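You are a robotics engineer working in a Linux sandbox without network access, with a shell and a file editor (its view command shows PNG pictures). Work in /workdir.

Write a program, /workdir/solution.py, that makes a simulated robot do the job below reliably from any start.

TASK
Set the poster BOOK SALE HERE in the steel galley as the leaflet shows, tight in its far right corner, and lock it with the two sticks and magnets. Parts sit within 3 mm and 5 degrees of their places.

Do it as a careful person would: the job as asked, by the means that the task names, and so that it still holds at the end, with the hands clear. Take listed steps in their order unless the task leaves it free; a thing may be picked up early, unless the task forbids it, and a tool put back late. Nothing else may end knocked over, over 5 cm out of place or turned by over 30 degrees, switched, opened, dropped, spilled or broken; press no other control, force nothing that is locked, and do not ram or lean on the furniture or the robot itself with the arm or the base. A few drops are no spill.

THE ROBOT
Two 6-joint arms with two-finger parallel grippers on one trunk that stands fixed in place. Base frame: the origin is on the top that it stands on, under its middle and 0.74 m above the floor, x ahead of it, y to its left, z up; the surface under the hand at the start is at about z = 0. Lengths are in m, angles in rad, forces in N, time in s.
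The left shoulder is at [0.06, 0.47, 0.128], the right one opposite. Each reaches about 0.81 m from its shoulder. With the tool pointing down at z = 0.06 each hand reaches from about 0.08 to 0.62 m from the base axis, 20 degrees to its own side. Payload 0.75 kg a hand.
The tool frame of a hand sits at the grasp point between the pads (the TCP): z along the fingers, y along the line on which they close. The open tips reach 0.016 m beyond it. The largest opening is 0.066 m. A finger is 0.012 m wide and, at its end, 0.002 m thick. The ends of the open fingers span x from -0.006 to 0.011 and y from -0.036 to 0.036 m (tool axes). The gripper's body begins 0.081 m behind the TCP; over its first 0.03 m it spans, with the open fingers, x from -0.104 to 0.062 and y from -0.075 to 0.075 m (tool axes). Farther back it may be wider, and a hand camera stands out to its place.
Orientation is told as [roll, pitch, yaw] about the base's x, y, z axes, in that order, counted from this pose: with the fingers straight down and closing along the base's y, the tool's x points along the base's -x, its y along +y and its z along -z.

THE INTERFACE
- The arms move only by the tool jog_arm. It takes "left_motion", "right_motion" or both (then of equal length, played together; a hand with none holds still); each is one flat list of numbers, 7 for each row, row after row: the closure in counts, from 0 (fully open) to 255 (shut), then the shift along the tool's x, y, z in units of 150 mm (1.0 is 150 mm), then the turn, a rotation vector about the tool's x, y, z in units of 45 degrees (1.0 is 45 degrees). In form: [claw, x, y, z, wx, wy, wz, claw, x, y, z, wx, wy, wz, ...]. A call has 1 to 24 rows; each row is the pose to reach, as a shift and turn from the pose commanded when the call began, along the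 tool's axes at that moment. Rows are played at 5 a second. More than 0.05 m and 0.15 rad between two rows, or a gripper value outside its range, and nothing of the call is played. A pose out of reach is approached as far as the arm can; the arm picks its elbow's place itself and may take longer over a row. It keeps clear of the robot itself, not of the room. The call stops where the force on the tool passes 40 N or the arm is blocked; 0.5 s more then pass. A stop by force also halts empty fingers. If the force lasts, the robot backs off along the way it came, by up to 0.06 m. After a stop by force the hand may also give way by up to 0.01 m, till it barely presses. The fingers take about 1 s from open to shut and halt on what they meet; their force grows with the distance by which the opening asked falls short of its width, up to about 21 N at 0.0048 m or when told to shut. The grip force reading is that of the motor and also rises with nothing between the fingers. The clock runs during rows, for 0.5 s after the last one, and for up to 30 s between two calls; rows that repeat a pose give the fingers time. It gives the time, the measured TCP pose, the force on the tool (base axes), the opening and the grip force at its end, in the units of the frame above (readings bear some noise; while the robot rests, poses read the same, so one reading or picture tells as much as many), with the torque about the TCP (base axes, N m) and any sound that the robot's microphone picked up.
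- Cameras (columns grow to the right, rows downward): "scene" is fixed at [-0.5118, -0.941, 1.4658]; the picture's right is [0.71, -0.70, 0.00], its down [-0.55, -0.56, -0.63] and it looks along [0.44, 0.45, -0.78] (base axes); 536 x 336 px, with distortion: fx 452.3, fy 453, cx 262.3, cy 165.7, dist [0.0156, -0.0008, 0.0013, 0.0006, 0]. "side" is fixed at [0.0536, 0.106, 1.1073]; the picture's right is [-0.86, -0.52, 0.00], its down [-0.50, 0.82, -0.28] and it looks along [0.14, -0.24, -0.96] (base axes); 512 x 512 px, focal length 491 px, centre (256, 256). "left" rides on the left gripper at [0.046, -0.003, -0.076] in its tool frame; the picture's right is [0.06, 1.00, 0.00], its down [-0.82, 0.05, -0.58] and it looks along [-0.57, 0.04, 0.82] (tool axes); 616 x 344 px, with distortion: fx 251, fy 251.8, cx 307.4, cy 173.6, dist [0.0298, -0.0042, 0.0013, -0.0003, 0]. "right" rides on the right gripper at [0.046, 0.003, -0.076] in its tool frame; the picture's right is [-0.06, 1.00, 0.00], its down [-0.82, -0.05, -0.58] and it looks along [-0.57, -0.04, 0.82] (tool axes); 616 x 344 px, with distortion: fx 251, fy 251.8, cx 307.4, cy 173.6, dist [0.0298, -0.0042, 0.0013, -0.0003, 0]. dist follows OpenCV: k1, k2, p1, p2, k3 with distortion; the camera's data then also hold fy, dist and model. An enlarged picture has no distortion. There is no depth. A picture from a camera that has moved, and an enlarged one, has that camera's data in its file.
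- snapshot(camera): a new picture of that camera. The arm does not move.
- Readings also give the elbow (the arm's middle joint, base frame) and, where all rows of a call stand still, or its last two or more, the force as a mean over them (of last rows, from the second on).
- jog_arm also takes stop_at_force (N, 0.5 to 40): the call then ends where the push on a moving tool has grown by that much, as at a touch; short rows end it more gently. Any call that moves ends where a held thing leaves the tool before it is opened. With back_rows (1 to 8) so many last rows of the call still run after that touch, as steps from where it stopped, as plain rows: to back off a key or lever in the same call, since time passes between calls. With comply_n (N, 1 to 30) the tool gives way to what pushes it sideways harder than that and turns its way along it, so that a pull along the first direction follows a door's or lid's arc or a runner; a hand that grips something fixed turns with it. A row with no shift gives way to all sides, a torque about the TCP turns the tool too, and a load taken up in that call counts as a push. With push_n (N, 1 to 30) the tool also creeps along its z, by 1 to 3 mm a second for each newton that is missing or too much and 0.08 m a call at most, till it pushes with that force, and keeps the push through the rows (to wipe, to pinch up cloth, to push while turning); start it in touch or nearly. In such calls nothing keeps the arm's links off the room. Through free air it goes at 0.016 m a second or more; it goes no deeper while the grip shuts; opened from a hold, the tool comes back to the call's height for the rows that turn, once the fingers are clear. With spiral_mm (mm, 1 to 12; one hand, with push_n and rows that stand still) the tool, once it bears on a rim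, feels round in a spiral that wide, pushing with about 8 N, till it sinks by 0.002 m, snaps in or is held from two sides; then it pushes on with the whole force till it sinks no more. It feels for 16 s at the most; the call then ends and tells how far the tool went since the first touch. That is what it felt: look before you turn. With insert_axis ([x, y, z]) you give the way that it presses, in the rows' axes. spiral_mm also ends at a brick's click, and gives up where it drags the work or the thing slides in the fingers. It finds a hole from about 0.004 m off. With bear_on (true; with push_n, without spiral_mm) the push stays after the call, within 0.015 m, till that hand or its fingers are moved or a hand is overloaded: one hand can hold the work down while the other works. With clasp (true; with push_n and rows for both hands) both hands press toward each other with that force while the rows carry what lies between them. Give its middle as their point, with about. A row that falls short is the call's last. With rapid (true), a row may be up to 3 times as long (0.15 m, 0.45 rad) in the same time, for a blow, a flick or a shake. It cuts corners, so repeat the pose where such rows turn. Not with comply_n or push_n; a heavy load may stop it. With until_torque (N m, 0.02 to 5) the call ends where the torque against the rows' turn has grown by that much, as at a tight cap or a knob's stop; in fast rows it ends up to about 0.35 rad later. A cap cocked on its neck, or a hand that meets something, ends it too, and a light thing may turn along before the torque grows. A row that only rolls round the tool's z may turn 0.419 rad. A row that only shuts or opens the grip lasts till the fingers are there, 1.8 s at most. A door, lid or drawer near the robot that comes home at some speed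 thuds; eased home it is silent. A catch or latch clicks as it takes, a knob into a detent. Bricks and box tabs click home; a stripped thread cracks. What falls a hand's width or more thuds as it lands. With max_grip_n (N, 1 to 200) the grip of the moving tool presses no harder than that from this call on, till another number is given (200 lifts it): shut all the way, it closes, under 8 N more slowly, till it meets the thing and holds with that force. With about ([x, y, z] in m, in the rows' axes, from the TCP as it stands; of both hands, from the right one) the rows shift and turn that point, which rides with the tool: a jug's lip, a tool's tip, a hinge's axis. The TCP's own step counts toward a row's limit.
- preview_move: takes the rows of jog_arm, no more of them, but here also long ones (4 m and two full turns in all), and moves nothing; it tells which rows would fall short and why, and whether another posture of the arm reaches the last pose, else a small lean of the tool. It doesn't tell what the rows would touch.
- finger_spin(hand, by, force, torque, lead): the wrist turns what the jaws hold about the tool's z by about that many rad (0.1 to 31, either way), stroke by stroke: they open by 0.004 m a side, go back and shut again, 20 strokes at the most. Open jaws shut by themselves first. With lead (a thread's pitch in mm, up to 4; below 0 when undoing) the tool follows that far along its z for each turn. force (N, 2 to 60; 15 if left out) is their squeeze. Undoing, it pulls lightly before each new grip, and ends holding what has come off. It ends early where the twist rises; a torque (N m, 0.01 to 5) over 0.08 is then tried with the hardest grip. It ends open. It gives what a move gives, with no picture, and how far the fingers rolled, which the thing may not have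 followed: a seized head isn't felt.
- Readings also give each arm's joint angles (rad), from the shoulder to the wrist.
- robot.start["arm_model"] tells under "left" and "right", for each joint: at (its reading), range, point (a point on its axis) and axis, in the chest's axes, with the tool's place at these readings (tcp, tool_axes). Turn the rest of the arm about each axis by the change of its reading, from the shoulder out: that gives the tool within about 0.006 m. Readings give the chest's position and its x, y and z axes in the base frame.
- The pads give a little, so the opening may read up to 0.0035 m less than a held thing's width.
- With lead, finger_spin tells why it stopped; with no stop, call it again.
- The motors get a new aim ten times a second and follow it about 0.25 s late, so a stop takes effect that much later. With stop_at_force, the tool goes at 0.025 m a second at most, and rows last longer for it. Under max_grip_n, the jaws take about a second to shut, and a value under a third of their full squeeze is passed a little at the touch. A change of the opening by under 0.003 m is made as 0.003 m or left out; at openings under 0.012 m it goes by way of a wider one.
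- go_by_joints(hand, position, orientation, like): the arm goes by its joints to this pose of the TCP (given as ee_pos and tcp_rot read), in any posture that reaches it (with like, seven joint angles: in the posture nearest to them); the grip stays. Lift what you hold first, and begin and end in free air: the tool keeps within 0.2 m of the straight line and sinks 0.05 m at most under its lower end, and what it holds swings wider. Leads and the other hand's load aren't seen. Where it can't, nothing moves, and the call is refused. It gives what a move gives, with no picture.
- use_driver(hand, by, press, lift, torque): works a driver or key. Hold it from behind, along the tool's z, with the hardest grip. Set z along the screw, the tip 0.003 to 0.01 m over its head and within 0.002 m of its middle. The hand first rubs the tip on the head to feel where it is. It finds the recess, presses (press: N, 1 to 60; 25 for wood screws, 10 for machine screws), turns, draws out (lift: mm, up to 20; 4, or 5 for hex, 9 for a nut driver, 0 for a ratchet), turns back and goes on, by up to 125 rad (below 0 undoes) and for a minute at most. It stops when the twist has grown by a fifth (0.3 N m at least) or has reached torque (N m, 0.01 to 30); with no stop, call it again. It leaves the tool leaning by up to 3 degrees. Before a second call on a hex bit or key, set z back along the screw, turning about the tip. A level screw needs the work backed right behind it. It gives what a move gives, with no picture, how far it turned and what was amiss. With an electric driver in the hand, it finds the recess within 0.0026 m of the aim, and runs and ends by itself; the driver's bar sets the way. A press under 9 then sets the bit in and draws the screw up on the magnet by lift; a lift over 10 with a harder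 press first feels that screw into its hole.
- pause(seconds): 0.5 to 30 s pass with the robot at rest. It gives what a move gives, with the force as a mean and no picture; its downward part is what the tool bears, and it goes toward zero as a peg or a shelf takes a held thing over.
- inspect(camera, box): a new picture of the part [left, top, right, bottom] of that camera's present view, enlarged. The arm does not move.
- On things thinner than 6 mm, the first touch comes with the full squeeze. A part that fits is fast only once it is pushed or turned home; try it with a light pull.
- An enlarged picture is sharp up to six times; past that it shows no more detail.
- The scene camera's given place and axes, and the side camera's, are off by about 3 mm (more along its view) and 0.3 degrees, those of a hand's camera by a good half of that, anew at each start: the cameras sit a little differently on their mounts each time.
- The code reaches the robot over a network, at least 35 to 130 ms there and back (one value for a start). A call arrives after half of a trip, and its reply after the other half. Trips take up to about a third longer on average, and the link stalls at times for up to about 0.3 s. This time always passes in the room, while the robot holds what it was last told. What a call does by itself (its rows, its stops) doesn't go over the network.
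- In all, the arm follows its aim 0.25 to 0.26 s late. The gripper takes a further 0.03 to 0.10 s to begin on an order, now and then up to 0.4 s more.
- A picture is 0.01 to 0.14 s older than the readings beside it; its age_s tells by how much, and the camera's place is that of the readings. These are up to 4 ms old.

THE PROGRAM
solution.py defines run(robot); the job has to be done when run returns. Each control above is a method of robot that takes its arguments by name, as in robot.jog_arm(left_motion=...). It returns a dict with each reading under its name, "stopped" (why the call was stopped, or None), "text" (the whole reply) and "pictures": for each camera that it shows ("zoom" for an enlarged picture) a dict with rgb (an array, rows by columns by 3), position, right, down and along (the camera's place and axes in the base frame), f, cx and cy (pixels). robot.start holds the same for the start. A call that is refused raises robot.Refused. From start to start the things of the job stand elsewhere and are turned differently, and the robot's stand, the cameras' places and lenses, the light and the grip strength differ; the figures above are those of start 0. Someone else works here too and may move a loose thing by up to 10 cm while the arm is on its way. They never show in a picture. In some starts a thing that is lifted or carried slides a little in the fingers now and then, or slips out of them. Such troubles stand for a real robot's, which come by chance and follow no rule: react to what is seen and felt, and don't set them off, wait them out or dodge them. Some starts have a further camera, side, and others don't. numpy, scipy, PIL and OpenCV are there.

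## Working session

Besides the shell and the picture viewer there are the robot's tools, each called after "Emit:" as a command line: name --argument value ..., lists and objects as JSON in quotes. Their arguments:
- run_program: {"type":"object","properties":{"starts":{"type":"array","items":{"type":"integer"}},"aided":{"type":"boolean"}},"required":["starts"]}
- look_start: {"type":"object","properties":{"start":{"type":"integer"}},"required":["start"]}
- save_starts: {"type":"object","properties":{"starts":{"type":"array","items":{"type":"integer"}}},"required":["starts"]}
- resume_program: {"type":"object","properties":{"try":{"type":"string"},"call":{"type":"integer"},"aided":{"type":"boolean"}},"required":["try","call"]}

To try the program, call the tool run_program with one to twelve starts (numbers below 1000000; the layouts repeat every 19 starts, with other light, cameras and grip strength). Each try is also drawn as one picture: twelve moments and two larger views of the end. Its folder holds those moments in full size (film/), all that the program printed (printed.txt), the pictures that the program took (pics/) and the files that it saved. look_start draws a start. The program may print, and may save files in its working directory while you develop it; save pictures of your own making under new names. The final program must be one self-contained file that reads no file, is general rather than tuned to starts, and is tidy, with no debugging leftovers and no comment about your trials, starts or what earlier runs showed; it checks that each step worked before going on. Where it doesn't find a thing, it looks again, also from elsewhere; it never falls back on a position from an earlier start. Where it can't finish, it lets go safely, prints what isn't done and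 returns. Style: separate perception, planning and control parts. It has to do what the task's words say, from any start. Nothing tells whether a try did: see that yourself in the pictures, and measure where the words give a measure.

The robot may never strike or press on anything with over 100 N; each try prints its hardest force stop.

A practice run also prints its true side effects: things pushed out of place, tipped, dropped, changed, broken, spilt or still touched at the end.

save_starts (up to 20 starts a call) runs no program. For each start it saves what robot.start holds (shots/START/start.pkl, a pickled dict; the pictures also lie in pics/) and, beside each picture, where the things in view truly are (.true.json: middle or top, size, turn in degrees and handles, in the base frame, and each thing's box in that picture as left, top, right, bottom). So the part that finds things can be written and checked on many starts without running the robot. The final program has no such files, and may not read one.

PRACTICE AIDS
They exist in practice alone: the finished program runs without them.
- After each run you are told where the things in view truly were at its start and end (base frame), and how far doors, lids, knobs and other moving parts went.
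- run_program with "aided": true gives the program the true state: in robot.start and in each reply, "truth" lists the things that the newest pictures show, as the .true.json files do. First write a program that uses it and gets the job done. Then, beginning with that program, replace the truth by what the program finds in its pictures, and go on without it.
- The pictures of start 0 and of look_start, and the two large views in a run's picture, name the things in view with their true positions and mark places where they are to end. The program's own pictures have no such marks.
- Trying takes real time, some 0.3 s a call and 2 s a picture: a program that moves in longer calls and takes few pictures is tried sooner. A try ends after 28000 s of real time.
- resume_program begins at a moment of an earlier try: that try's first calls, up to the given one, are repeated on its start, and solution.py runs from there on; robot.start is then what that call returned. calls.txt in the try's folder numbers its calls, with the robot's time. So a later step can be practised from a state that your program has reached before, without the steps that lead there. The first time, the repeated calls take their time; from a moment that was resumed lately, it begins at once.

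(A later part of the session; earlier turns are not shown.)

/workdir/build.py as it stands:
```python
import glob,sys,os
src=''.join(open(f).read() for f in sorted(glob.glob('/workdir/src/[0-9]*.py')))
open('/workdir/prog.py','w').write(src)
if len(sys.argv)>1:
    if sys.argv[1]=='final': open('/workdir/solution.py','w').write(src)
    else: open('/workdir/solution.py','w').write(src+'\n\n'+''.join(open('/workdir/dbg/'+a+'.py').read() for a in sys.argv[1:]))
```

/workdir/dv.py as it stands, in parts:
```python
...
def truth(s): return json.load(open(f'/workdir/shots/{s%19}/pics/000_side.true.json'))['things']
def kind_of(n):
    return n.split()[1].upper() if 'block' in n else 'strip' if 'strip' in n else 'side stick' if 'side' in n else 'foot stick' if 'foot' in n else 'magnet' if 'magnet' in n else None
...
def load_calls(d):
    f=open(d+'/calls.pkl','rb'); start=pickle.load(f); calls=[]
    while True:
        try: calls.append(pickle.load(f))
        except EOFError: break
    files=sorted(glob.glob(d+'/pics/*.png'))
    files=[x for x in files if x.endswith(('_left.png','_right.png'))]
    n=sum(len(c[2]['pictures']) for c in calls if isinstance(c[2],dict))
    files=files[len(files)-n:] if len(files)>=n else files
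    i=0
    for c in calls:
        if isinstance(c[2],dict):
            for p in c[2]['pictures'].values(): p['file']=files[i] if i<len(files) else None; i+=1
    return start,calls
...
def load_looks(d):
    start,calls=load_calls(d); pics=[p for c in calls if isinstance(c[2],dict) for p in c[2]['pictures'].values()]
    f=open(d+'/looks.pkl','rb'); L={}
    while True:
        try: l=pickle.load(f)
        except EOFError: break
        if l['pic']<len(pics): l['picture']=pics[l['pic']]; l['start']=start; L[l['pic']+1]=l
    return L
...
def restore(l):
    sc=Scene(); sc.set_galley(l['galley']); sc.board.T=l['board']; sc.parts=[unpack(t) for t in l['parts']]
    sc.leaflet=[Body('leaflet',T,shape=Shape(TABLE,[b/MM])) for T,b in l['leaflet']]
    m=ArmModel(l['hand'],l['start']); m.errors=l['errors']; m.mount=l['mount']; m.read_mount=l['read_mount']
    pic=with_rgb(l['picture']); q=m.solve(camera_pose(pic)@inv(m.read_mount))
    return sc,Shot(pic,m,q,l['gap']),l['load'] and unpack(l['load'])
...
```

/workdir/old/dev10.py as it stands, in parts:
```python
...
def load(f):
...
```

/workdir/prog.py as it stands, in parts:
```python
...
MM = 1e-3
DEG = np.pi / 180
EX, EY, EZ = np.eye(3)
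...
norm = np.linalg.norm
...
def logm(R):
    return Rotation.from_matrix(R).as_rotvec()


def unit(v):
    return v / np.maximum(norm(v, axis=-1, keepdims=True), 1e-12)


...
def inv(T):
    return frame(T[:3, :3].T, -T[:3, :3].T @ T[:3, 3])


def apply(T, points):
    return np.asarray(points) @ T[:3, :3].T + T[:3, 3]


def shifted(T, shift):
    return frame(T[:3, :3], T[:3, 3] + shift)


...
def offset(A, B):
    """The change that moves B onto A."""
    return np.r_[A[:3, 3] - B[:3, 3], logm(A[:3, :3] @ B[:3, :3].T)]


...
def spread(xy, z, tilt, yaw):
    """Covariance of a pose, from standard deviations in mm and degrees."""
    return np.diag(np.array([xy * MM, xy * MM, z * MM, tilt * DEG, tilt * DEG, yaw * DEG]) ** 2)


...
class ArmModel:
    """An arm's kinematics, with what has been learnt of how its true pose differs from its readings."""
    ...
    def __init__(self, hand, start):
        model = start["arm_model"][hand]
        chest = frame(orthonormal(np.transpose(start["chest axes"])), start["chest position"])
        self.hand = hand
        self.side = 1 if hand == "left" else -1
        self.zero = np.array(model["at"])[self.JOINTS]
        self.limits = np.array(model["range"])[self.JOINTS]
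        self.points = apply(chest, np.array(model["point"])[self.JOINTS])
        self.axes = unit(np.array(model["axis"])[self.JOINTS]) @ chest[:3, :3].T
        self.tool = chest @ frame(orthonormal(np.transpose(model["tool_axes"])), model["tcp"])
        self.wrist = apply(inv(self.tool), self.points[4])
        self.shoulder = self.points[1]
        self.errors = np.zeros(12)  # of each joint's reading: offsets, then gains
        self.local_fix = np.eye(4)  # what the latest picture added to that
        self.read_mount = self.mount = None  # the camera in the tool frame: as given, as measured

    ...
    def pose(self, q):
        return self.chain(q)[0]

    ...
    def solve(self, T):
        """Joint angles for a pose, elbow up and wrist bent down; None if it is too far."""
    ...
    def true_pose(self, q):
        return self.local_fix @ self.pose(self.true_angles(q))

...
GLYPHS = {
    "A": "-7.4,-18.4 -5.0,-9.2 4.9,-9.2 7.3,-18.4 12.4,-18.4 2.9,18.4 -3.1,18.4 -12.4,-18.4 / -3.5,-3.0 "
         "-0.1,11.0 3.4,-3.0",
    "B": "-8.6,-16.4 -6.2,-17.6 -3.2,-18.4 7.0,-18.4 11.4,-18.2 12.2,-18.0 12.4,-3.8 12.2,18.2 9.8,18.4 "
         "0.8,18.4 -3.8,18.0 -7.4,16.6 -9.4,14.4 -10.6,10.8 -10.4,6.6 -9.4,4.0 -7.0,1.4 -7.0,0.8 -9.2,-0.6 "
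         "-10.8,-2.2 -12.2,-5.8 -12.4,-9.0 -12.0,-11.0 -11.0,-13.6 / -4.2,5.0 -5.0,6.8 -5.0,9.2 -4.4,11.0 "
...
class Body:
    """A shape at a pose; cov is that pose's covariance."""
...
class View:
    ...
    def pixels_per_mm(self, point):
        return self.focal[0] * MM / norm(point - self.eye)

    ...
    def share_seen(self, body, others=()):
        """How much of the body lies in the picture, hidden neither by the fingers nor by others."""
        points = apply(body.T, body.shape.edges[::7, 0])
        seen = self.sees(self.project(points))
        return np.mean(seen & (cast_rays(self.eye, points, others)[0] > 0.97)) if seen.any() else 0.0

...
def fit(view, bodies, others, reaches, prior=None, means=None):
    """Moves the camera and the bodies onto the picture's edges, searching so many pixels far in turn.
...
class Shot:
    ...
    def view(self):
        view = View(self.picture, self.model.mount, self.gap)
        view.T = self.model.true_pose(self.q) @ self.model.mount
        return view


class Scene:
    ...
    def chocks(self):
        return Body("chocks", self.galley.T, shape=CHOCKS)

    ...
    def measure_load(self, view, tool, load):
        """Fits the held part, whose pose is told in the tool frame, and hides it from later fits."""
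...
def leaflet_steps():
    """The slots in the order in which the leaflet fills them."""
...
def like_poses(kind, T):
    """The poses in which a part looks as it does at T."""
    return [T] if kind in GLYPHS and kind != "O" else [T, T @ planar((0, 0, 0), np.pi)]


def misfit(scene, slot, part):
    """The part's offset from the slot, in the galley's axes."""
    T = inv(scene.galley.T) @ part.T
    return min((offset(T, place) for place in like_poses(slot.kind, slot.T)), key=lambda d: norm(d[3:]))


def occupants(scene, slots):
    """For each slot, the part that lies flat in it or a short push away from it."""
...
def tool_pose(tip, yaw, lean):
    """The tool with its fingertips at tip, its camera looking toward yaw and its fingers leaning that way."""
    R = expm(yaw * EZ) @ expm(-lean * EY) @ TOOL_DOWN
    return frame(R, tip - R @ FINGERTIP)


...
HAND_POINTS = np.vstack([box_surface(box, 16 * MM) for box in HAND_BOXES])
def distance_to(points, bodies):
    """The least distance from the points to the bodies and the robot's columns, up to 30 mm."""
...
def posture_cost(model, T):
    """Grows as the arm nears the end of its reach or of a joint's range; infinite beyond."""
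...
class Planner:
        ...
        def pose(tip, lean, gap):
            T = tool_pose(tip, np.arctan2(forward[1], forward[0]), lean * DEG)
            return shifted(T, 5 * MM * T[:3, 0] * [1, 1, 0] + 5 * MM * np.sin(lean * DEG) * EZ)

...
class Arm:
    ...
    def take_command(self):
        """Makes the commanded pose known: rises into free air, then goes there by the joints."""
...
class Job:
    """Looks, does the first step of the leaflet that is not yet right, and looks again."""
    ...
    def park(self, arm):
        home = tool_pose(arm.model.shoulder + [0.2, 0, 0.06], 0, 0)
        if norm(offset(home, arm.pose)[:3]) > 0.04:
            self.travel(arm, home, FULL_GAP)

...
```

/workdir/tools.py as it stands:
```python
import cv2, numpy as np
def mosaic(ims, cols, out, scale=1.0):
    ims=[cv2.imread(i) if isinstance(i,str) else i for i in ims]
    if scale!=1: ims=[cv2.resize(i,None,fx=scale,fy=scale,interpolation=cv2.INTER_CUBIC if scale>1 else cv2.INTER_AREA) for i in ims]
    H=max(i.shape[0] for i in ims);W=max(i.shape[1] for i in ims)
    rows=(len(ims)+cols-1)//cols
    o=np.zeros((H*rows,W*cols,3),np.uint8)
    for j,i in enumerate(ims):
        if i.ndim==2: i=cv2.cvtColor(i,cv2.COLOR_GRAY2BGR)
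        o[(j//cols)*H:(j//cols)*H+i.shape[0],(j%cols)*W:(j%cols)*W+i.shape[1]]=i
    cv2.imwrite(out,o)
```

View /workdir/tmp/a.png

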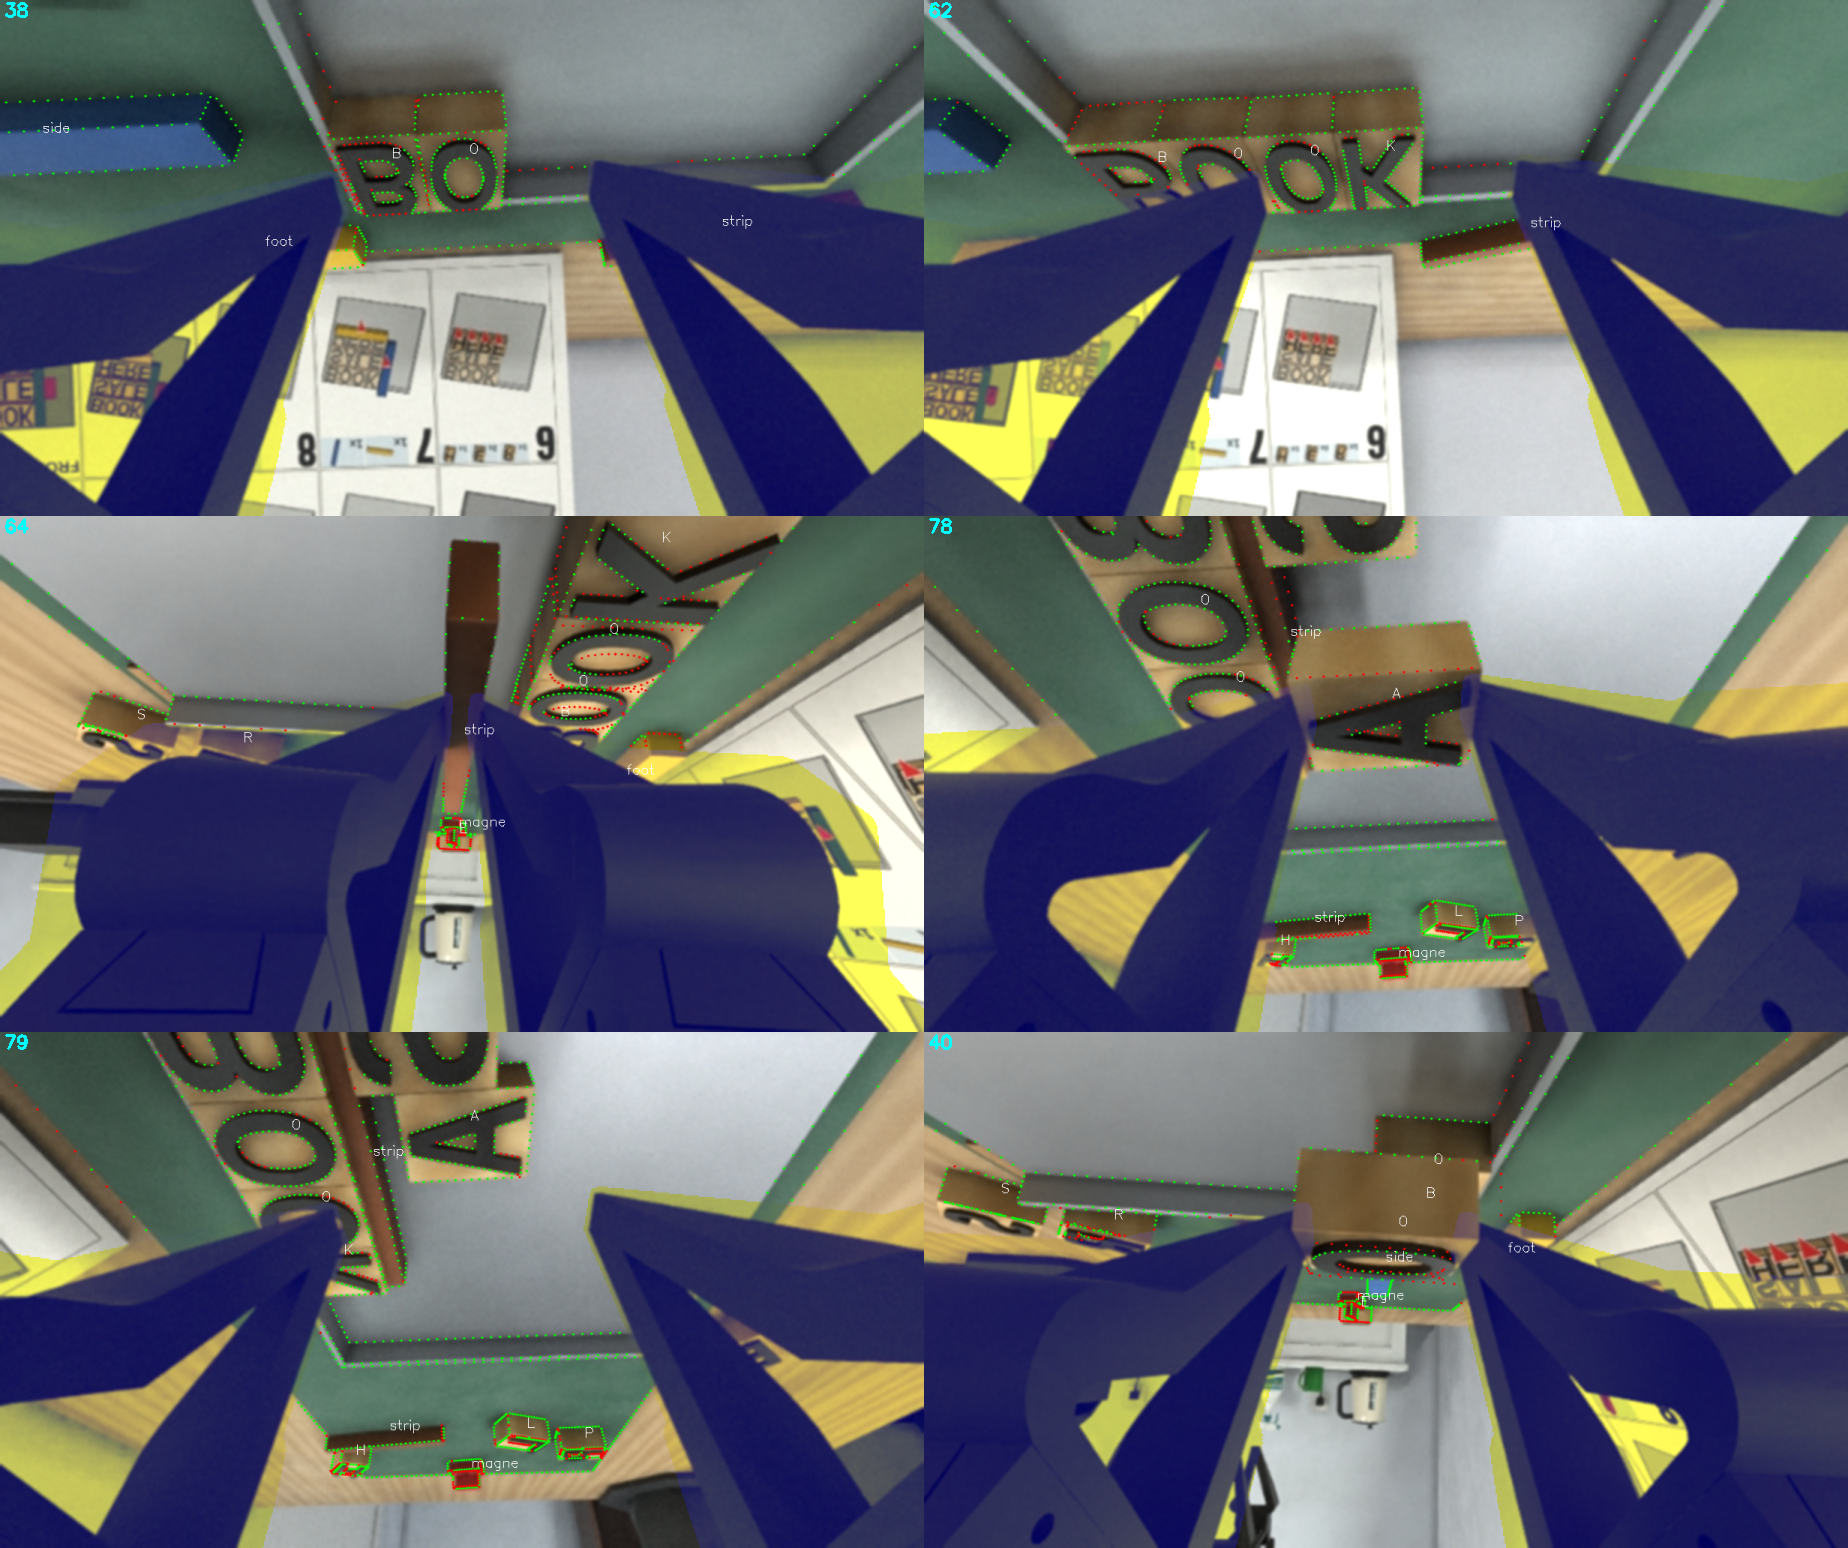

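```bash
cd /workdir; grep -n "p8[5-7] " runs/009_start3/log.txt | cut -c1-210 | head -40; python - <<'E'
from dv import *
start,calls=load_calls('runs/009_start3')
import re
npic=0
for i,c in enumerate(calls):
    if isinstance(c[2],dict):
        npic+=len(c[2]['pictures'])
        if npic==86 and c[0]=='jog_arm': print(i,c[2]['text'][:700].replace('\n',' | ')); print(c[2]['left_joint angles'])
print(start['arm_model']['left']['range'])
E
```

```text
277:[251 p85 t607]   look r fix [0.7 2.5 0. ] 0.0 cpu 0.1  | B 0.8 -0.4 -0.1 s0.48; O 0.8 0.5 -0.0 s0.79;
278:[251 p85 t607] plan letter 3 (O) of BOOK FETCH left cost 3.1 O(209 394 10 y92 t24 s0.80 b0.0) w 42 gap 63 lean 35 cpu 0.1
279:[252 p85 t612]    follow r [-116.1 -386.   121.4] to [ 259.9 -470.1  188.1] miss [-0.3 -0.9  0. ] rot 0.1  gap 65.8
280:[253 p85 t616]    follow l [ -52.4  -62.3 -133.4] to [210.1 408.9  54.3] miss [ 1.2 -0.5 -0.1] rot 0.1  gap 66.0
281:[254 p86 t616]   look l fix [-3.2  3.1 -1.3] 0.3 cpu 0.3  NEW side stick(77 624 15 y170 t11 s0.48 b0.0) | B 0.8 -0.4 -0.1 s0.48; O 0.8 0.5 -0.0 s0.79;
282:[254 p86 t616] plan letter 3 (O) of BOOK FETCH left cost 1.9 O(212 397 17 y93 t27 s0.76 b0.0) w 42 gap 66 lean 35 cpu 0.1
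283:[255 p86 t617]    follow l [  1.4  -8.6 -12.7] to [211.7 402.5  40.3] miss [ 0.5 -0.5 -0.2] rot 0.2  gap 66.0
284:[256 p86 t618]    follow l [ -0.2  -5.1 -23.1] to [212.  396.9  17. ] miss [ 0.8  2.  12.4] rot 0.3  gap 66.0
285:[257 p86 t619]    follow l [ -0.8  -2.1 -12.4] to [212.  396.9  17. ] miss [-0.1  1.8 11.8] rot 0.2  gap 66.0
286:[258 p86 t620]    follow l [  0.1  -1.9 -11.8] to [212.  396.9  17. ] miss [-0.4  2.  11.8] rot 0.3  gap 66.0
287:[259 p86 t621]    follow l [  0.3  -2.1 -11.8] to [212.  396.9  17. ] miss [-0.5  2.2 11.7] rot 0.2  gap 66.0
288:[259 p86 t621] RECOVER "something is in the hand's way"
289:[260 p86 t622]    follow l [ 0.  0. 48.] to [211.5 399.1  76.7] miss [ 0.4  3.2 11.7] rot 0.5  gap 66.0
290:[261 p86 t623]    grip 66 -> 66.0
291:[262 p87 t623]   look l fix [-1.1  3.4 -2.9] 0.3 cpu 0.2  GONE side stick(75 629 15 y169 t13 s0.21 b0.0) NEW side stick(66 670 19 y178 t9 s0.48 b0.0) | B 0.8 -0.4 -0.1 s0.48; O 0.8 0.5 -0.0 s0.79;
292:[262 p87 t623] plan letter 3 (O) of BOOK FETCH left cost 3.1 O(214 397 17 y93 t28 s0.84 b0.0) w 42 gap 66 lean -28 cpu 0.1
293:[264 p87 t630]    follow l [ -2.3   3.9 -27.3] to [213.5 407.9  62.7] miss [-2.1  3.8 10.2] rot 1.0  gap 66.0
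254 t: 617.4 | left_ee_pos: [0.2215, 0.3999, 0.0565] | left_tcp_rot: [-0.033, -0.16, 1.557] | left_ft_force: [3.8, -2.5, -0.5] | left_wrist_torque: [0.07, 0.25, 0.08] | left_finger_gap: 0.066 | left_grasp_force: 0.1 | left_joint angles: [0.583, -0.391, 0.0, 2.583, -0.178, 1.016, 2.236] | left_elbow: [0.0109, 0.5031, 0.428] | right_ee_pos: [0.2681, -0.4752, 0.2042] | right_tcp_rot: [-0.042, -0.023, 0.007] | right_ft_force: [0.2, 0.2, -1.9] | right_wrist_torque: [-0.03, -0.15, -0.04] | right_finger_gap: 0.0658 | right_grasp_force: 0.0 | right_joint angles: [0.016, -0.517, 0.0, 2.135, -0.042, 1.501, 0.01] | right_elbow: [-0.0361, -0.472, 0.418] | left joints allow a turn about the tool's z of: [5.236, -0.698] | chest position: [-0.00
[0.583, -0.391, 0.0, 2.583, -0.178, 1.016, 2.236]
255 t: 618.2 | left_ee_pos: [0.2218, 0.3965, 0.0457] | left_tcp_rot: [-0.035, -0.156, 1.551] | left_ft_force: [0.4, 1.1, 6.0] | left_wrist_torque: [0.11, 0.25, 0.04] | left_finger_gap: 0.066 | left_grasp_force: 0.1 | left_joint angles: [0.595, -0.354, 0.0, 2.599, -0.182, 0.96, 2.251] | left_elbow: [0.0198, 0.4971, 0.4301] | left hand out of reach, approached as far as the arm can: row 1 (row 1: the arm would meet the robot's body; short by 0.007 m and 0.0 rad) | right_ee_pos: [0.2681, -0.4752, 0.2045] | right_tcp_rot: [-0.042, -0.023, 0.007] | right_ft_force: [-0.2, 0.3, -1.4] | right_wrist_torque: [-0.04, -0.16, 0.0] | right_finger_gap: 0.0658 | right_grasp_force: 0.0 | right_joint angles: [0.016, -0.517, 0.0, 2.135, -0.042, 
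[0.595, -0.354, 0.0, 2.599, -0.182, 0.96, 2.251]
256 t: 619.0 | left_ee_pos: [0.2209, 0.3963, 0.0451] | left_tcp_rot: [-0.033, -0.157, 1.55] | left_ft_force: [2.5, -1.6, 0.4] | left_wrist_torque: [-0.24, -0.2, -0.01] | left_finger_gap: 0.066 | left_grasp_force: 0.1 | left_joint angles: [0.599, -0.354, 0.0, 2.601, -0.182, 0.96, 2.255] | left_elbow: [0.0198, 0.4971, 0.4301] | left hand out of reach, approached as far as the arm can: row 1 (row 1: the arm would meet the robot's body; short by 0.008 m and 0.017 rad) | right_ee_pos: [0.2681, -0.4752, 0.2045] | right_tcp_rot: [-0.042, -0.023, 0.007] | right_ft_force: [0.1, 0.1, -2.1] | right_wrist_torque: [-0.08, -0.18, -0.04] | right_finger_gap: 0.0658 | right_grasp_force: 0.1 | right_joint angles: [0.016, -0.517, 0.0, 2.135, -0.
[0.599, -0.354, 0.0, 2.601, -0.182, 0.96, 2.255]
257 t: 619.8 | left_ee_pos: [0.2207, 0.3965, 0.0451] | left_tcp_rot: [-0.031, -0.157, 1.55] | left_ft_force: [2.9, -2.0, 0.6] | left_wrist_torque: [-0.22, -0.23, 0.01] | left_finger_gap: 0.066 | left_grasp_force: 0.1 | left_joint angles: [0.599, -0.354, 0.0, 2.601, -0.182, 0.962, 2.255] | left_elbow: [0.0198, 0.4971, 0.4301] | left hand out of reach, approached as far as the arm can: row 1 (row 1: the arm would meet the robot's body; short by 0.009 m and 0.017 rad) | right_ee_pos: [0.2681, -0.4752, 0.2045] | right_tcp_rot: [-0.042, -0.023, 0.007] | right_ft_force: [0.2, 0.1, -1.0] | right_wrist_torque: [-0.06, -0.15, -0.04] | right_finger_gap: 0.0658 | right_grasp_force: 0.1 | right_joint angles: [0.016, -0.517, 0.0, 2.135, -0
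[0.599, -0.354, 0.0, 2.601, -0.182, 0.962, 2.255]
258 t: 620.6 | left_ee_pos: [0.2206, 0.3966, 0.045] | left_tcp_rot: [-0.031, -0.159, 1.55] | left_ft_force: [2.5, -1.4, -0.5] | left_wrist_torque: [-0.18, -0.18, -0.01] | left_finger_gap: 0.066 | left_grasp_force: 0.0 | left_joint angles: [0.599, -0.354, 0.0, 2.602, -0.182, 0.962, 2.255] | left_elbow: [0.0198, 0.4971, 0.4301] | left hand out of reach, approached as far as the arm can: row 1 (row 1: the arm would meet the robot's body; short by 0.01 m and 0.017 rad) | right_ee_pos: [0.2681, -0.4752, 0.2046] | right_tcp_rot: [-0.042, -0.023, 0.007] | right_ft_force: [0.5, 0.1, -1.4] | right_wrist_torque: [-0.1, -0.1, 0.03] | right_finger_gap: 0.0658 | right_grasp_force: 0.1 | right_joint angles: [0.016, -0.517, 0.0, 2.135, -0.04
[0.599, -0.354, 0.0, 2.602, -0.182, 0.962, 2.255]
259 t: 622.4 | left_ee_pos: [0.2221, 0.4008, 0.1052] | left_tcp_rot: [-0.033, -0.171, 1.555] | left_ft_force: [3.9, -0.8, -0.3] | left_wrist_torque: [-0.26, -0.15, -0.04] | left_finger_gap: 0.066 | left_grasp_force: 0.0 | left_joint angles: [0.586, -0.492, 0.0, 2.47, -0.171, 1.234, 2.201] | left_elbow: [-0.014, 0.519, 0.421] | right_ee_pos: [0.2681, -0.4752, 0.2046] | right_tcp_rot: [-0.042, -0.023, 0.007] | right_ft_force: [0.1, 1.4, -1.5] | right_wrist_torque: [-0.04, -0.11, 0.01] | right_finger_gap: 0.0658 | right_grasp_force: 0.0 | right_joint angles: [0.016, -0.517, 0.0, 2.135, -0.042, 1.501, 0.01] | right_elbow: [-0.0361, -0.472, 0.418] | left joints allow a turn about the tool's z of: [5.236, -0.873] | chest position: [-0.0
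[0.586, -0.492, 0.0, 2.47, -0.171, 1.234, 2.201]
260 t: 623.2 | left_ee_pos: [0.222, 0.4009, 0.1052] | left_tcp_rot: [-0.033, -0.171, 1.555] | left_ft_force: [3.6, -0.6, 1.0] | left_mean force: [3.66, -1.06, -0.3] | left_wrist_torque: [-0.24, -0.12, -0.04] | left_finger_gap: 0.066 | left_grasp_force: 0.1 | left_joint angles: [0.586, -0.492, 0.0, 2.47, -0.171, 1.234, 2.201] | left_elbow: [-0.014, 0.519, 0.421] | right_ee_pos: [0.2681, -0.4752, 0.2047] | right_tcp_rot: [-0.042, -0.023, 0.007] | right_ft_force: [0.1, 0.2, -0.9] | right_mean force: [0.09, 0.41, -0.69] | right_wrist_torque: [-0.09, -0.13, 0.0] | right_finger_gap: 0.0658 | right_grasp_force: 0.1 | right_joint angles: [0.016, -0.517, 0.0, 2.135, -0.042, 1.501, 0.01] | right_elbow: [-0.0361, -0.472, 0.418] | left joints a
[0.586, -0.492, 0.0, 2.47, -0.171, 1.234, 2.201]
[[-3.05433, 3.05433], [-1.81514, 1.22173], [0.0, 0.0], [0.03491, 3.10669], [-3.05433, 3.05433], [-1.8326, 2.19911], [-3.05433, 3.05433]]
```

```bash
cd /workdir; python - <<'E'
from dv import *
rows=[]
for s in range(19):
    for t in truth(s):
        k=kind_of(t['name'])
        if not k: continue
        c=np.array(t['centre'])
        rows.append((s,k,c,norm(c[:2]-[.06,.47]),norm(c[:2]-[.06,-.47]),norm(c[:2]),t['tilt'],t['yaw']))
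for key,name in ((lambda r:min(r[3],r[4]),'base'),(lambda r:r[5],'mast'),(lambda r:-min(r[3],r[4]),'far'),(lambda r:-r[6],'tilt'),(lambda r:-r[2][0],'x'),(lambda r:-abs(r[2][1]),'y')):
    print(name,[(r[0],r[1][:4],(r[2]*1e3).round().astype(int).tolist(),round(abs(key(r)),3)) for r in sorted(rows,key=key)[:9]])
print([(r[0],r[1],r[6],r[2].tolist()) for r in rows if r[1] not in GLYPHS and r[6]>3])
print(len(rows),sum(r[1]=='magnet' for r in rows))
E
cat base.py | head -30
```

```text
base [(16, 'B', [175, -393, 12], np.float64(0.138)), (6, 'K', [174, 384, 12], np.float64(0.143)), (14, 'B', [199, -431, 18], np.float64(0.144)), (17, 'O', [166, 363, 12], np.float64(0.151)), (9, 'B', [201, -408, 18], np.float64(0.154)), (7, 'B', [169, -361, 12], np.float64(0.154)), (4, 'O', [171, 363, 12], np.float64(0.154)), (15, 'E', [167, -351, 12], np.float64(0.16)), (0, 'B', [214, -514, 18], np.float64(0.16))]
mast [(18, 'K', [56, 92, 12], np.float64(0.108)), (9, 'O', [106, 72, 12], np.float64(0.128)), (5, 'B', [114, -89, 12], np.float64(0.145)), (18, 'E', [132, -80, 12], np.float64(0.154)), (13, 'E', [141, -69, 12], np.float64(0.157)), (7, 'K', [140, 83, 12], np.float64(0.163)), (12, 'E', [166, 15, 12], np.float64(0.167)), (3, 'K', [146, -87, 12], np.float64(0.17)), (15, 'O', [140, 97, 12], np.float64(0.17))]
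far [(0, 'stri', [492, 1, 17], np.float64(0.638)), (18, 'A', [488, 1, 21], np.float64(0.635)), (17, 'stri', [494, -15, 17], np.float64(0.629)), (3, 'stri', [481, 20, 17], np.float64(0.616)), (16, 'A', [486, -36, 21], np.float64(0.608)), (9, 'A', [488, -43, 21], np.float64(0.605)), (7, 'stri', [490, 47, 17], np.float64(0.603)), (11, 'stri', [518, 84, 16], np.float64(0.599)), (13, 'stri', [496, 80, 17], np.float64(0.585))]
tilt [(14, 'E', [200, 142, 17], 29), (3, 'O', [217, 395, 17], 27), (0, 'E', [379, -514, 18], 25), (11, 'K', [196, 336, 17], 24), (9, 'B', [201, -408, 18], 21), (16, 'E', [188, -116, 16], 21), (2, 'L', [514, 170, 20], 20), (9, 'E', [376, -459, 20], 20), (12, 'A', [518, 131, 18], 20)]
x [(8, 'stri', [521, 212, 8], np.float64(0.521)), (7, 'stri', [518, 283, 16], np.float64(0.518)), (9, 'stri', [518, 175, 16], np.float64(0.518)), (11, 'stri', [518, 84, 16], np.float64(0.518)), (12, 'A', [518, 131, 18], np.float64(0.518)), (17, 'stri', [517, 138, 16], np.float64(0.517)), (4, 'stri', [516, 235, 16], np.float64(0.516)), (2, 'L', [514, 170, 20], np.float64(0.514)), (15, 'stri', [514, 201, 16], np.float64(0.514))]
y [(16, 'E', [362, -526, 17], np.float64(0.526)), (0, 'B', [214, -514, 18], np.float64(0.514)), (0, 'E', [379, -514, 18], np.float64(0.514)), (5, 'O', [286, 481, 21], np.float64(0.481)), (2, 'H', [325, 478, 21], np.float64(0.478)), (12, 'L', [399, 472, 21], np.float64(0.472)), (15, 'E', [392, -468, 17], np.float64(0.468)), (8, 'stri', [379, 462, 17], np.float64(0.462)), (9, 'E', [376, -459, 20], np.float64(0.459))]
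[(4, 'strip', 11, [0.516, 0.235, 0.016]), (7, 'strip', 11, [0.518, 0.283, 0.016]), (9, 'strip', 9, [0.518, 0.175, 0.016]), (11, 'strip', 8, [0.518, 0.084, 0.016]), (15, 'strip', 9, [0.514, 0.201, 0.016]), (16, 'strip', 9, [0.511, 0.272, 0.017]), (17, 'strip', 9, [0.517, 0.138, 0.016])]
304 0
import numpy as np
from scipy.spatial.transform import Rotation as Rot
R0=np.diag([-1.,1,-1])
def rotm(rpy): return Rot.from_euler('xyz',rpy).as_matrix()@R0
def rpy(R): return Rot.from_matrix(R@R0).as_euler('xyz')
def expm(w): return Rot.from_rotvec(w).as_matrix()
def logm(R): return Rot.from_matrix(R).as_rotvec()
J=[0,1,3,4,5,6]
class Kin:
    def __init__(s,m,chest=(0,0,0.128)):
        s.at=np.array(m['at'])[J]; s.pt=np.array(m['point'])[J]+chest; s.ax=np.array(m['axis'])[J]; s.ax/=np.linalg.norm(s.ax,axis=1)[:,None]
        s.tcp=np.array(m['tcp'])+chest; u,_,v=np.linalg.svd(np.array(m['tool_axes']).T); s.R=u@v; s.range=np.array(m['range'])[J]
    def fk(s,q,jac=False):
        R=np.eye(3);t=np.zeros(3);A=[];P=[]
        for i in range(6):
            A.append(R@s.ax[i]);P.append(R@s.pt[i]+t)
            r=expm(s.ax[i]*(q[i]-s.at[i])); t=t+R@(s.pt[i]-r@s.pt[i]); R=R@r
        p=R@s.tcp+t; Rt=R@s.R
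        if not jac: return p,Rt
        A=np.array(A);P=np.array(P)
        return p,Rt,np.vstack([np.cross(A,p-P).T,A.T])
    def ik(s,p,R,q):
        q=np.array(q,float)
        for _ in range(50):
            a,b,Jm=s.fk(q,True); e=np.r_[p-a,logm(R@b.T)]
            if np.abs(e).max()<1e-7: break
            d=np.linalg.solve(Jm.T@Jm+1e-6*np.eye(6),Jm.T@e); q+=d*min(1,0.3/np.abs(d).max())
        return q
import pickle,time
class A:
```

```bash
cd /workdir; cat > dbg/preview.py <<'E'
import pickle
def run(robot):
    job=Job(robot); out=[]; rng=np.random.default_rng(0)
    for arm in job.arms: arm.take_command(); job.park(arm)
    arm=job.arms[1]; n=0
    while n<700:
        if n%3<2:
            r=rng.uniform(0.12,0.24); az=rng.uniform(-70,15)*DEG; p=np.array([0.06+r*np.cos(az),0.47+r*np.sin(az),rng.choice([0.01,0.02,0.06])])
        else:
            r=rng.uniform(0.09,0.2); az=rng.uniform(-50,80)*DEG; p=np.array([r*np.cos(az),r*np.sin(az),rng.choice([0.01,0.06])])
        yaw=rng.uniform(-np.pi,np.pi); lean=rng.uniform(-28,35)*DEG
        T=tool_pose(p,yaw,lean)
        if posture_cost(arm.model,T)==np.inf: continue
        room=distance_to(apply(T,HAND_POINTS),[])
        if room<-0.005: continue
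        q=arm.model.solve(T); q0=arm.q
        way=[arm.model.pose(q0+(arm.model.solve(shifted(T,0.1*EZ))-q0)*s) for s in (0.33,0.66,1)] if arm.model.solve(shifted(T,0.1*EZ)) is not None else []
        steps=[inv(arm.command)@W for W in way+[T]]
        rows=[[0,*s[:3,3]/0.15,*logm(s[:3,:3])/(45*DEG)] for s in steps]
        try: r=robot.preview_move(left_motion=np.ravel(rows).round(6).tolist())
        except robot.Refused as e: r={'text':'REFUSED '+str(e)}
        n+=1
        out.append((p,yaw,lean,T,q,room,len(rows),{k:v for k,v in r.items() if k!='pictures'}))
    pickle.dump((out,{k:v for k,v in robot.start.items() if k!='pictures'}),open('prev.pkl','wb'))
    print(out[0][-1])
E
python build.py preview
```

```text
(no output)
```

Emit:
run_program --starts '[0]'

```text
start 0: the program ran to its end; ended at 73 s after 704 calls; force stops 0; side effects: none; picture: runs/010_start0/film.png
truly, at the start (base frame, m): letter b block middle [0.214, -0.514, 0.018], turned -48.0 degrees; letter o block middle [0.165, 0.277, 0.012], turned -160.0 degrees; letter o block middle [0.486, -0.431, 0.021], turned 97.0 degrees; letter k block middle [0.255, 0.134, 0.021], turned -93.0 degrees; thin spacing strip middle [0.492, 0.001, 0.017], turned -72.0 degrees; letter s block middle [0.17, -0.23, 0.012], turned 46.0 degrees; letter a block middle [0.397, 0.342, 0.019], turned -168.0 degrees; letter l block middle [0.316, 0.163, 0.021], turned -116.0 degrees; letter e block middle [0.176, 0.031, 0.012], turned -133.0 degrees; thin spacing strip middle [0.449, 0.177, 0.017], turned -172.0 degrees; letter h block middle [0.496, 0.228, 0.021], turned 149.0 degrees; letter e block middle [0.229, -0.432, 0.021], turned -124.0 degrees; letter r block middle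 [0.236, -0.23, 0.021], turned 49.0 degrees; letter e block middle [0.379, -0.514, 0.018], turned 84.0 degrees; long side stick middle [0.405, -0.295, 0.017], turned -90.0 degrees; short foot stick middle [0.492, -0.257, 0.017], turned -89.0 degrees
truly, at the end (base frame, m): letter b block middle [0.214, -0.514, 0.018], turned -48.0 degrees; letter o block middle [0.165, 0.277, 0.012], turned -160.0 degrees; letter o block middle [0.486, -0.431, 0.021], turned 97.0 degrees; letter k block middle [0.255, 0.134, 0.021], turned -93.0 degrees; thin spacing strip middle [0.492, 0.001, 0.017], turned -72.0 degrees; letter s block middle [0.17, -0.23, 0.012], turned 46.0 degrees; letter a block middle [0.397, 0.342, 0.019], turned -168.0 degrees; letter l block middle [0.316, 0.163, 0.021], turned -116.0 degrees; letter e block middle [0.176, 0.031, 0.012], turned -133.0 degrees; thin spacing strip middle [0.449, 0.177, 0.017], turned -172.0 degrees; letter h block middle [0.496, 0.228, 0.021], turned 149.0 degrees; letter e block middle [0.229, -0.432, 0.021], turned -124.0 degrees; letter r block middle [0.236, -0.23, 0.021], turned 49.0 degrees; letter e block middle [0.379, -0.514, 0.018], turned 84.0 degrees; long side stick middle [0.405, -0.295, 0.017], turned -90.0 degrees; short foot stick middle [0.492, -0.257, 0.017], turned -89.0 degrees
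{'stopped': None, 'text': 'every row is in reach', 'every row is in reach': ''}
```

```bash
cd /workdir; cat > tmp/pv.py <<'E'
import sys; sys.path.insert(0,'/workdir')
from dv import *
import re
out,start=pickle.load(open('runs/010_start0/prev.pkl','rb'))
print(Counter(re.sub(r'[0-9.]+','#',o[-1]['text'])[:150] for o in out).most_common(6))
m=ArmModel('left',start)
bad=np.array([f'row {o[6]}' in o[-1]['text'] for o in out])
near=np.array([o[0][1]>0.22 for o in out])
print(bad[near].mean(),bad[~near].mean())
for name,k in (('base',near),('mast',~near)):
    room=np.array([o[5] for o in out])[k]; b=bad[k]
    for lo,hi in ((-5,5),(5,10),(10,15),(15,20),(20,25),(25,29.9),(29.9,40)):
        s=(room>=lo*MM)&(room<hi*MM); print(name,lo,hi,s.sum(),b[s].sum())
for o,b in zip(out,bad):
    if b and o[5]>0.02: print((o[0]*1e3).round(),round(o[1]/DEG),round(o[2]/DEG),o[4],round(o[5]*1e3),re.findall(r'row %d: [^)]*'%o[6],o[-1]['text'])[:1])
E
python tmp/pv.py | cut -c1-900 | head -60
```

```text
[('every row is in reach', 541), ("left hand would fall short: row # (row #: the arm would meet the robot's body; short by # m and # rad; no clear posture reaches the last pose from her", 80), ('left hand would fall short: row #, # (row #: joint # at its end (# is at the shoulder); short by # m and # rad; another posture of the arm reaches the', 74), ('left hand would fall short: row #, # (row #: joint # at its end (# is at the shoulder); short by # m and # rad; no clear posture reaches the last pose', 4), ("left hand would fall short: row # (row #: the arm would meet the robot's body; short by # m and # rad; another posture of the arm reaches the last pos", 1)]
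0.1734475374732334 0.0
base -5 5 56 40
base 5 10 27 15
base 10 15 32 10
base 15 20 23 6
base 20 25 33 8
base 25 29.9 16 1
base 29.9 40 280 1
mast -5 5 23 0
mast 5 10 14 0
mast 10 15 25 0
mast 15 20 16 0
mast 20 25 8 0
mast 25 29.9 12 0
mast 29.9 40 135 0
[214. 393.  10.] -110 21 [ 0.04 -0.27  2.67  0.45  0.91 -2.19] 24 ["row 4: the arm would meet the robot's body; short by 0.031 m and 0.0 rad; no clear posture reaches the last pose from here; it does with the tool turned by [0.087, 0.227, -0.087] rad about the base axes"]
[181. 463.  60.] -42 -21 [ 0.33 -0.38  2.55 -0.15  1.32 -0.34] 21 ["row 4: the arm would meet the robot's body; short by 0.028 m and 0.0 rad; no clear posture reaches the last pose from here"]
[196. 464.  60.] -58 -27 [ 0.45 -0.28  2.51 -0.25  1.34 -0.45] 29 ["row 4: the arm would meet the robot's body; short by 0.026 m and 0.0 rad; no clear posture reaches the last pose from here"]
[170. 395.  20.] 0 -12 [ 0.44 -0.35  2.65  0.11  1.04  0.38] 21 ["row 4: the arm would meet the robot's body; short by 0.066 m and 0.0 rad; no clear posture reaches the last pose from here"]
[229. 454.  10.] 78 -7 [-0.07 -0.33  2.67  0.15  0.85  1.18] 21 ["row 4: the arm would meet the robot's body; short by 0.012 m and 0.0 rad; no clear posture reaches the last pose from here; it does with the tool turned by [-0.262, 0.052, 0.0] rad about the base axes"]
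[162. 382.  60.] 9 -19 [ 0.41 -0.39  2.54  0.19  1.28  0.49] 23 ["row 4: the arm would meet the robot's body; short by 0.028 m and 0.0 rad; no clear posture reaches the last pose from here"]
[218. 456.  20.] 124 14 [ 0.28 -0.29  2.6  -0.18  1.02  2.55] 24 ["row 4: the arm would meet the robot's body; short by 0.021 m and 0.0 rad; no clear posture reaches the last pose from here; it does with the tool turned by [-0.14, 0.209, 0.07] rad about the base axes"]
[205. 446.  10.] 27 -14 [-0.   -0.25  2.62  0.13  0.99  0.38] 30 ["row 4: the arm would meet the robot's body; short by 0.013 m and 0.0 rad; no clear posture reaches the last pose from here; it does with the tool turned by [-0.244, 0.087, 0.052] rad about the base axes"]
[211. 493.  10.] -35 -5 [-0.06 -0.36  2.68 -0.07  0.89 -0.62] 24 ["row 4: the arm would meet the robot's body; short by 0.02 m and 0.0 rad; no clear posture reaches the last pose from here; it does with the tool turned by [-0.209, 0.14, 0.017] rad about the base axes"]
[181. 418.  10.] 6 -14 [ 0.26 -0.29  2.65  0.1   1.01  0.29] 21 ["row 4: the arm would meet the robot's body; short by 0.013 m and 0.0 rad; no clear posture reaches the last pose from here; it does with the tool turned by [-0.192, 0.157, 0.052] rad about the base axes"]
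```

```bash
cd /workdir; cp -r src old/src_ctx3; cat > t4.py <<'E'
# apparent misfit of seated parts vs view quality
from dv import *
rows=[]
for run,spec in (('009_start0',{0:(33,38),1:(38,38),2:(57,200),3:(62,200)}),('009_start3',{}),('009_start4',{})):
    L=load_looks('runs/'+run); slots=leaflet_steps()
    for n,l in L.items():
        sc,shot,load=restore(l); v=shot.view(); occ_=occupants(sc,slots)
        seated={k:p for k,p in occ_.items() if norm(misfit(sc,k,p)[:2])<3.5*MM}
        if not seated: continue
        if load: sc.measure_load(v,shot.model.true_pose(shot.q),load)
        for k,p in seated.items(): p.T=shifted(sc.galley.T@(k.T if p.kind!='O' else min(like_poses('O',k.T),key=lambda T:norm(offset(sc.galley.T@T,p.T)))),0.6*MM*EX)
        near=[p for p in sc.parts if v.pixels_per_mm(p.centre)>0.6 and v.share_seen(p)>0.2]
        if not any(p in near for p in seated.values()): continue
        rest=[p for p in sc.parts if p not in near]+[sc.chocks()]
        galley, board = (Body(b.kind, b.T, shape=b.shape) for b in (sc.galley, sc.board))
        prior = block_diag(spread(2, 2, 0.3, 0.3), spread(0.01, 0.01, 0.01, 0.01), spread(1, 0.1, 0.01, 0.2),*[spread(1,.2,.4,1) if p in seated.values() else p.cov+spread(1,1,1,1) for p in near])
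        r=fit(v,[galley,board,*near],rest,(12,8,5,3),prior)
        for k,p in seated.items():
            if p in near:
                i=near.index(p)+2; d=misfit(sc,k,p)
                rows.append((int(run[-1]),n,slots.index(k),v.pixels_per_mm(p.centre),unit(v.eye-p.centre)[2],v.share_seen(p,[o for o in sc.parts if o is not p]),r.count[i],r.score[i],d[0]/MM,d[1]/MM,d[5]/DEG,np.sqrt(r.covs[i-1+1][0,0]+r.covs[i][1,1])/MM))
rows=np.array(rows); np.save('tmp/app.npy',rows)
blk=rows[:,2]!=4
for name,k0 in (('block',blk),('strip',~blk)):
  for lo,hi in ((0,.4),(.4,.7),(.7,1),(1,1.4),(1.4,2),(2,9)):
    for s0,s1 in ((0,.6),(.6,1.1)):
        q=rows[:,3]*rows[:,4]; k=k0&(q>=lo)&(q<hi)&(rows[:,5]>=s0)&(rows[:,5]<s1)
        if k.sum(): print(name,'q',lo,hi,'seen',s0,'n',k.sum(),'score %.2f min %.2f'%(rows[k,7].mean(),rows[k,7].min()),'mean',rows[k,8:11].mean(0),'sd',rows[k,8:11].std(0),'max',np.abs(rows[k,8:11]-[.6,0,0]).max(0))
E
time python t4.py
```

```text
block q 0 0.4 seen 0 n 10 score 0.54 min 0.24 mean [ 0.06  0.05 -0.02] sd [0.7  0.54 0.14] max [1.87 0.78 0.23]
block q 0 0.4 seen 0.6 n 35 score 0.61 min 0.30 mean [-0.5  -0.03  0.09] sd [1.17 0.55 0.19] max [2.83 0.98 0.47]
block q 0.4 0.7 seen 0 n 11 score 0.68 min 0.19 mean [ 1.11  0.14 -0.19] sd [0.69 0.55 0.46] max [1.56 1.09 1.53]
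block q 0.4 0.7 seen 0.6 n 140 score 0.74 min 0.50 mean [0.85 0.48 0.04] sd [1.3  0.76 0.25] max [3.19 2.02 0.87]
block q 0.7 1 seen 0 n 54 score 0.66 min 0.32 mean [ 0.94 -0.1   0.13] sd [0.82 0.5  0.33] max [2.37 1.89 0.8 ]
block q 0.7 1 seen 0.6 n 197 score 0.77 min 0.31 mean [ 0.67  0.19 -0.01] sd [1.1  0.54 0.22] max [2.8  3.17 0.65]
block q 1 1.4 seen 0 n 26 score 0.82 min 0.39 mean [-0.19  0.05  0.15] sd [1.22 0.31 0.14] max [2.49 0.97 0.54]
block q 1 1.4 seen 0.6 n 204 score 0.80 min 0.45 mean [-0.44  0.1   0.05] sd [1.7  0.42 0.22] max [6.19 1.54 0.6 ]
block q 1.4 2 seen 0 n 33 score 0.88 min 0.61 mean [0.23 0.21 0.09] sd [0.65 0.29 0.18] max [2.62 1.02 0.39]
block q 1.4 2 seen 0.6 n 69 score 0.89 min 0.59 mean [-0.15  0.1  -0.01] sd [0.86 0.32 0.16] max [2.91 1.82 0.43]
strip q 0 0.4 seen 0 n 1 score 0.34 min 0.34 mean [0.49 0.3  0.09] sd [0. 0. 0.] max [0.11 0.3  0.09]
strip q 0.4 0.7 seen 0.6 n 5 score 0.72 min 0.65 mean [-1.5   0.08  0.29] sd [0.53 0.1  0.5 ] max [2.81 0.21 0.85]
strip q 0.7 1 seen 0 n 27 score 0.49 min 0.12 mean [ 0.64 -0.16  0.05] sd [0.44 0.15 0.36] max [2.07 0.54 1.83]
strip q 0.7 1 seen 0.6 n 3 score 0.89 min 0.85 mean [-1.32 -0.27 -0.08] sd [1.47 0.18 0.18] max [2.99 0.47 0.26]
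strip q 1 1.4 seen 0 n 16 score 0.40 min 0.10 mean [-0.13  0.17  0.21] sd [2.35 0.67 0.36] max [6.07 1.6  1.1 ]
strip q 1 1.4 seen 0.6 n 31 score 0.54 min 0.11 mean [-3.19 -0.06  0.12] sd [2.96 0.3  0.66] max [6.95 1.29 1.82]
strip q 1.4 2 seen 0 n 1 score 0.33 min 0.33 mean [0.77 0.   0.97] sd [0. 0. 0.] max [0.17 0.   0.97]
real	0m29.423s
user	0m28.923s
sys	0m0.361s
```

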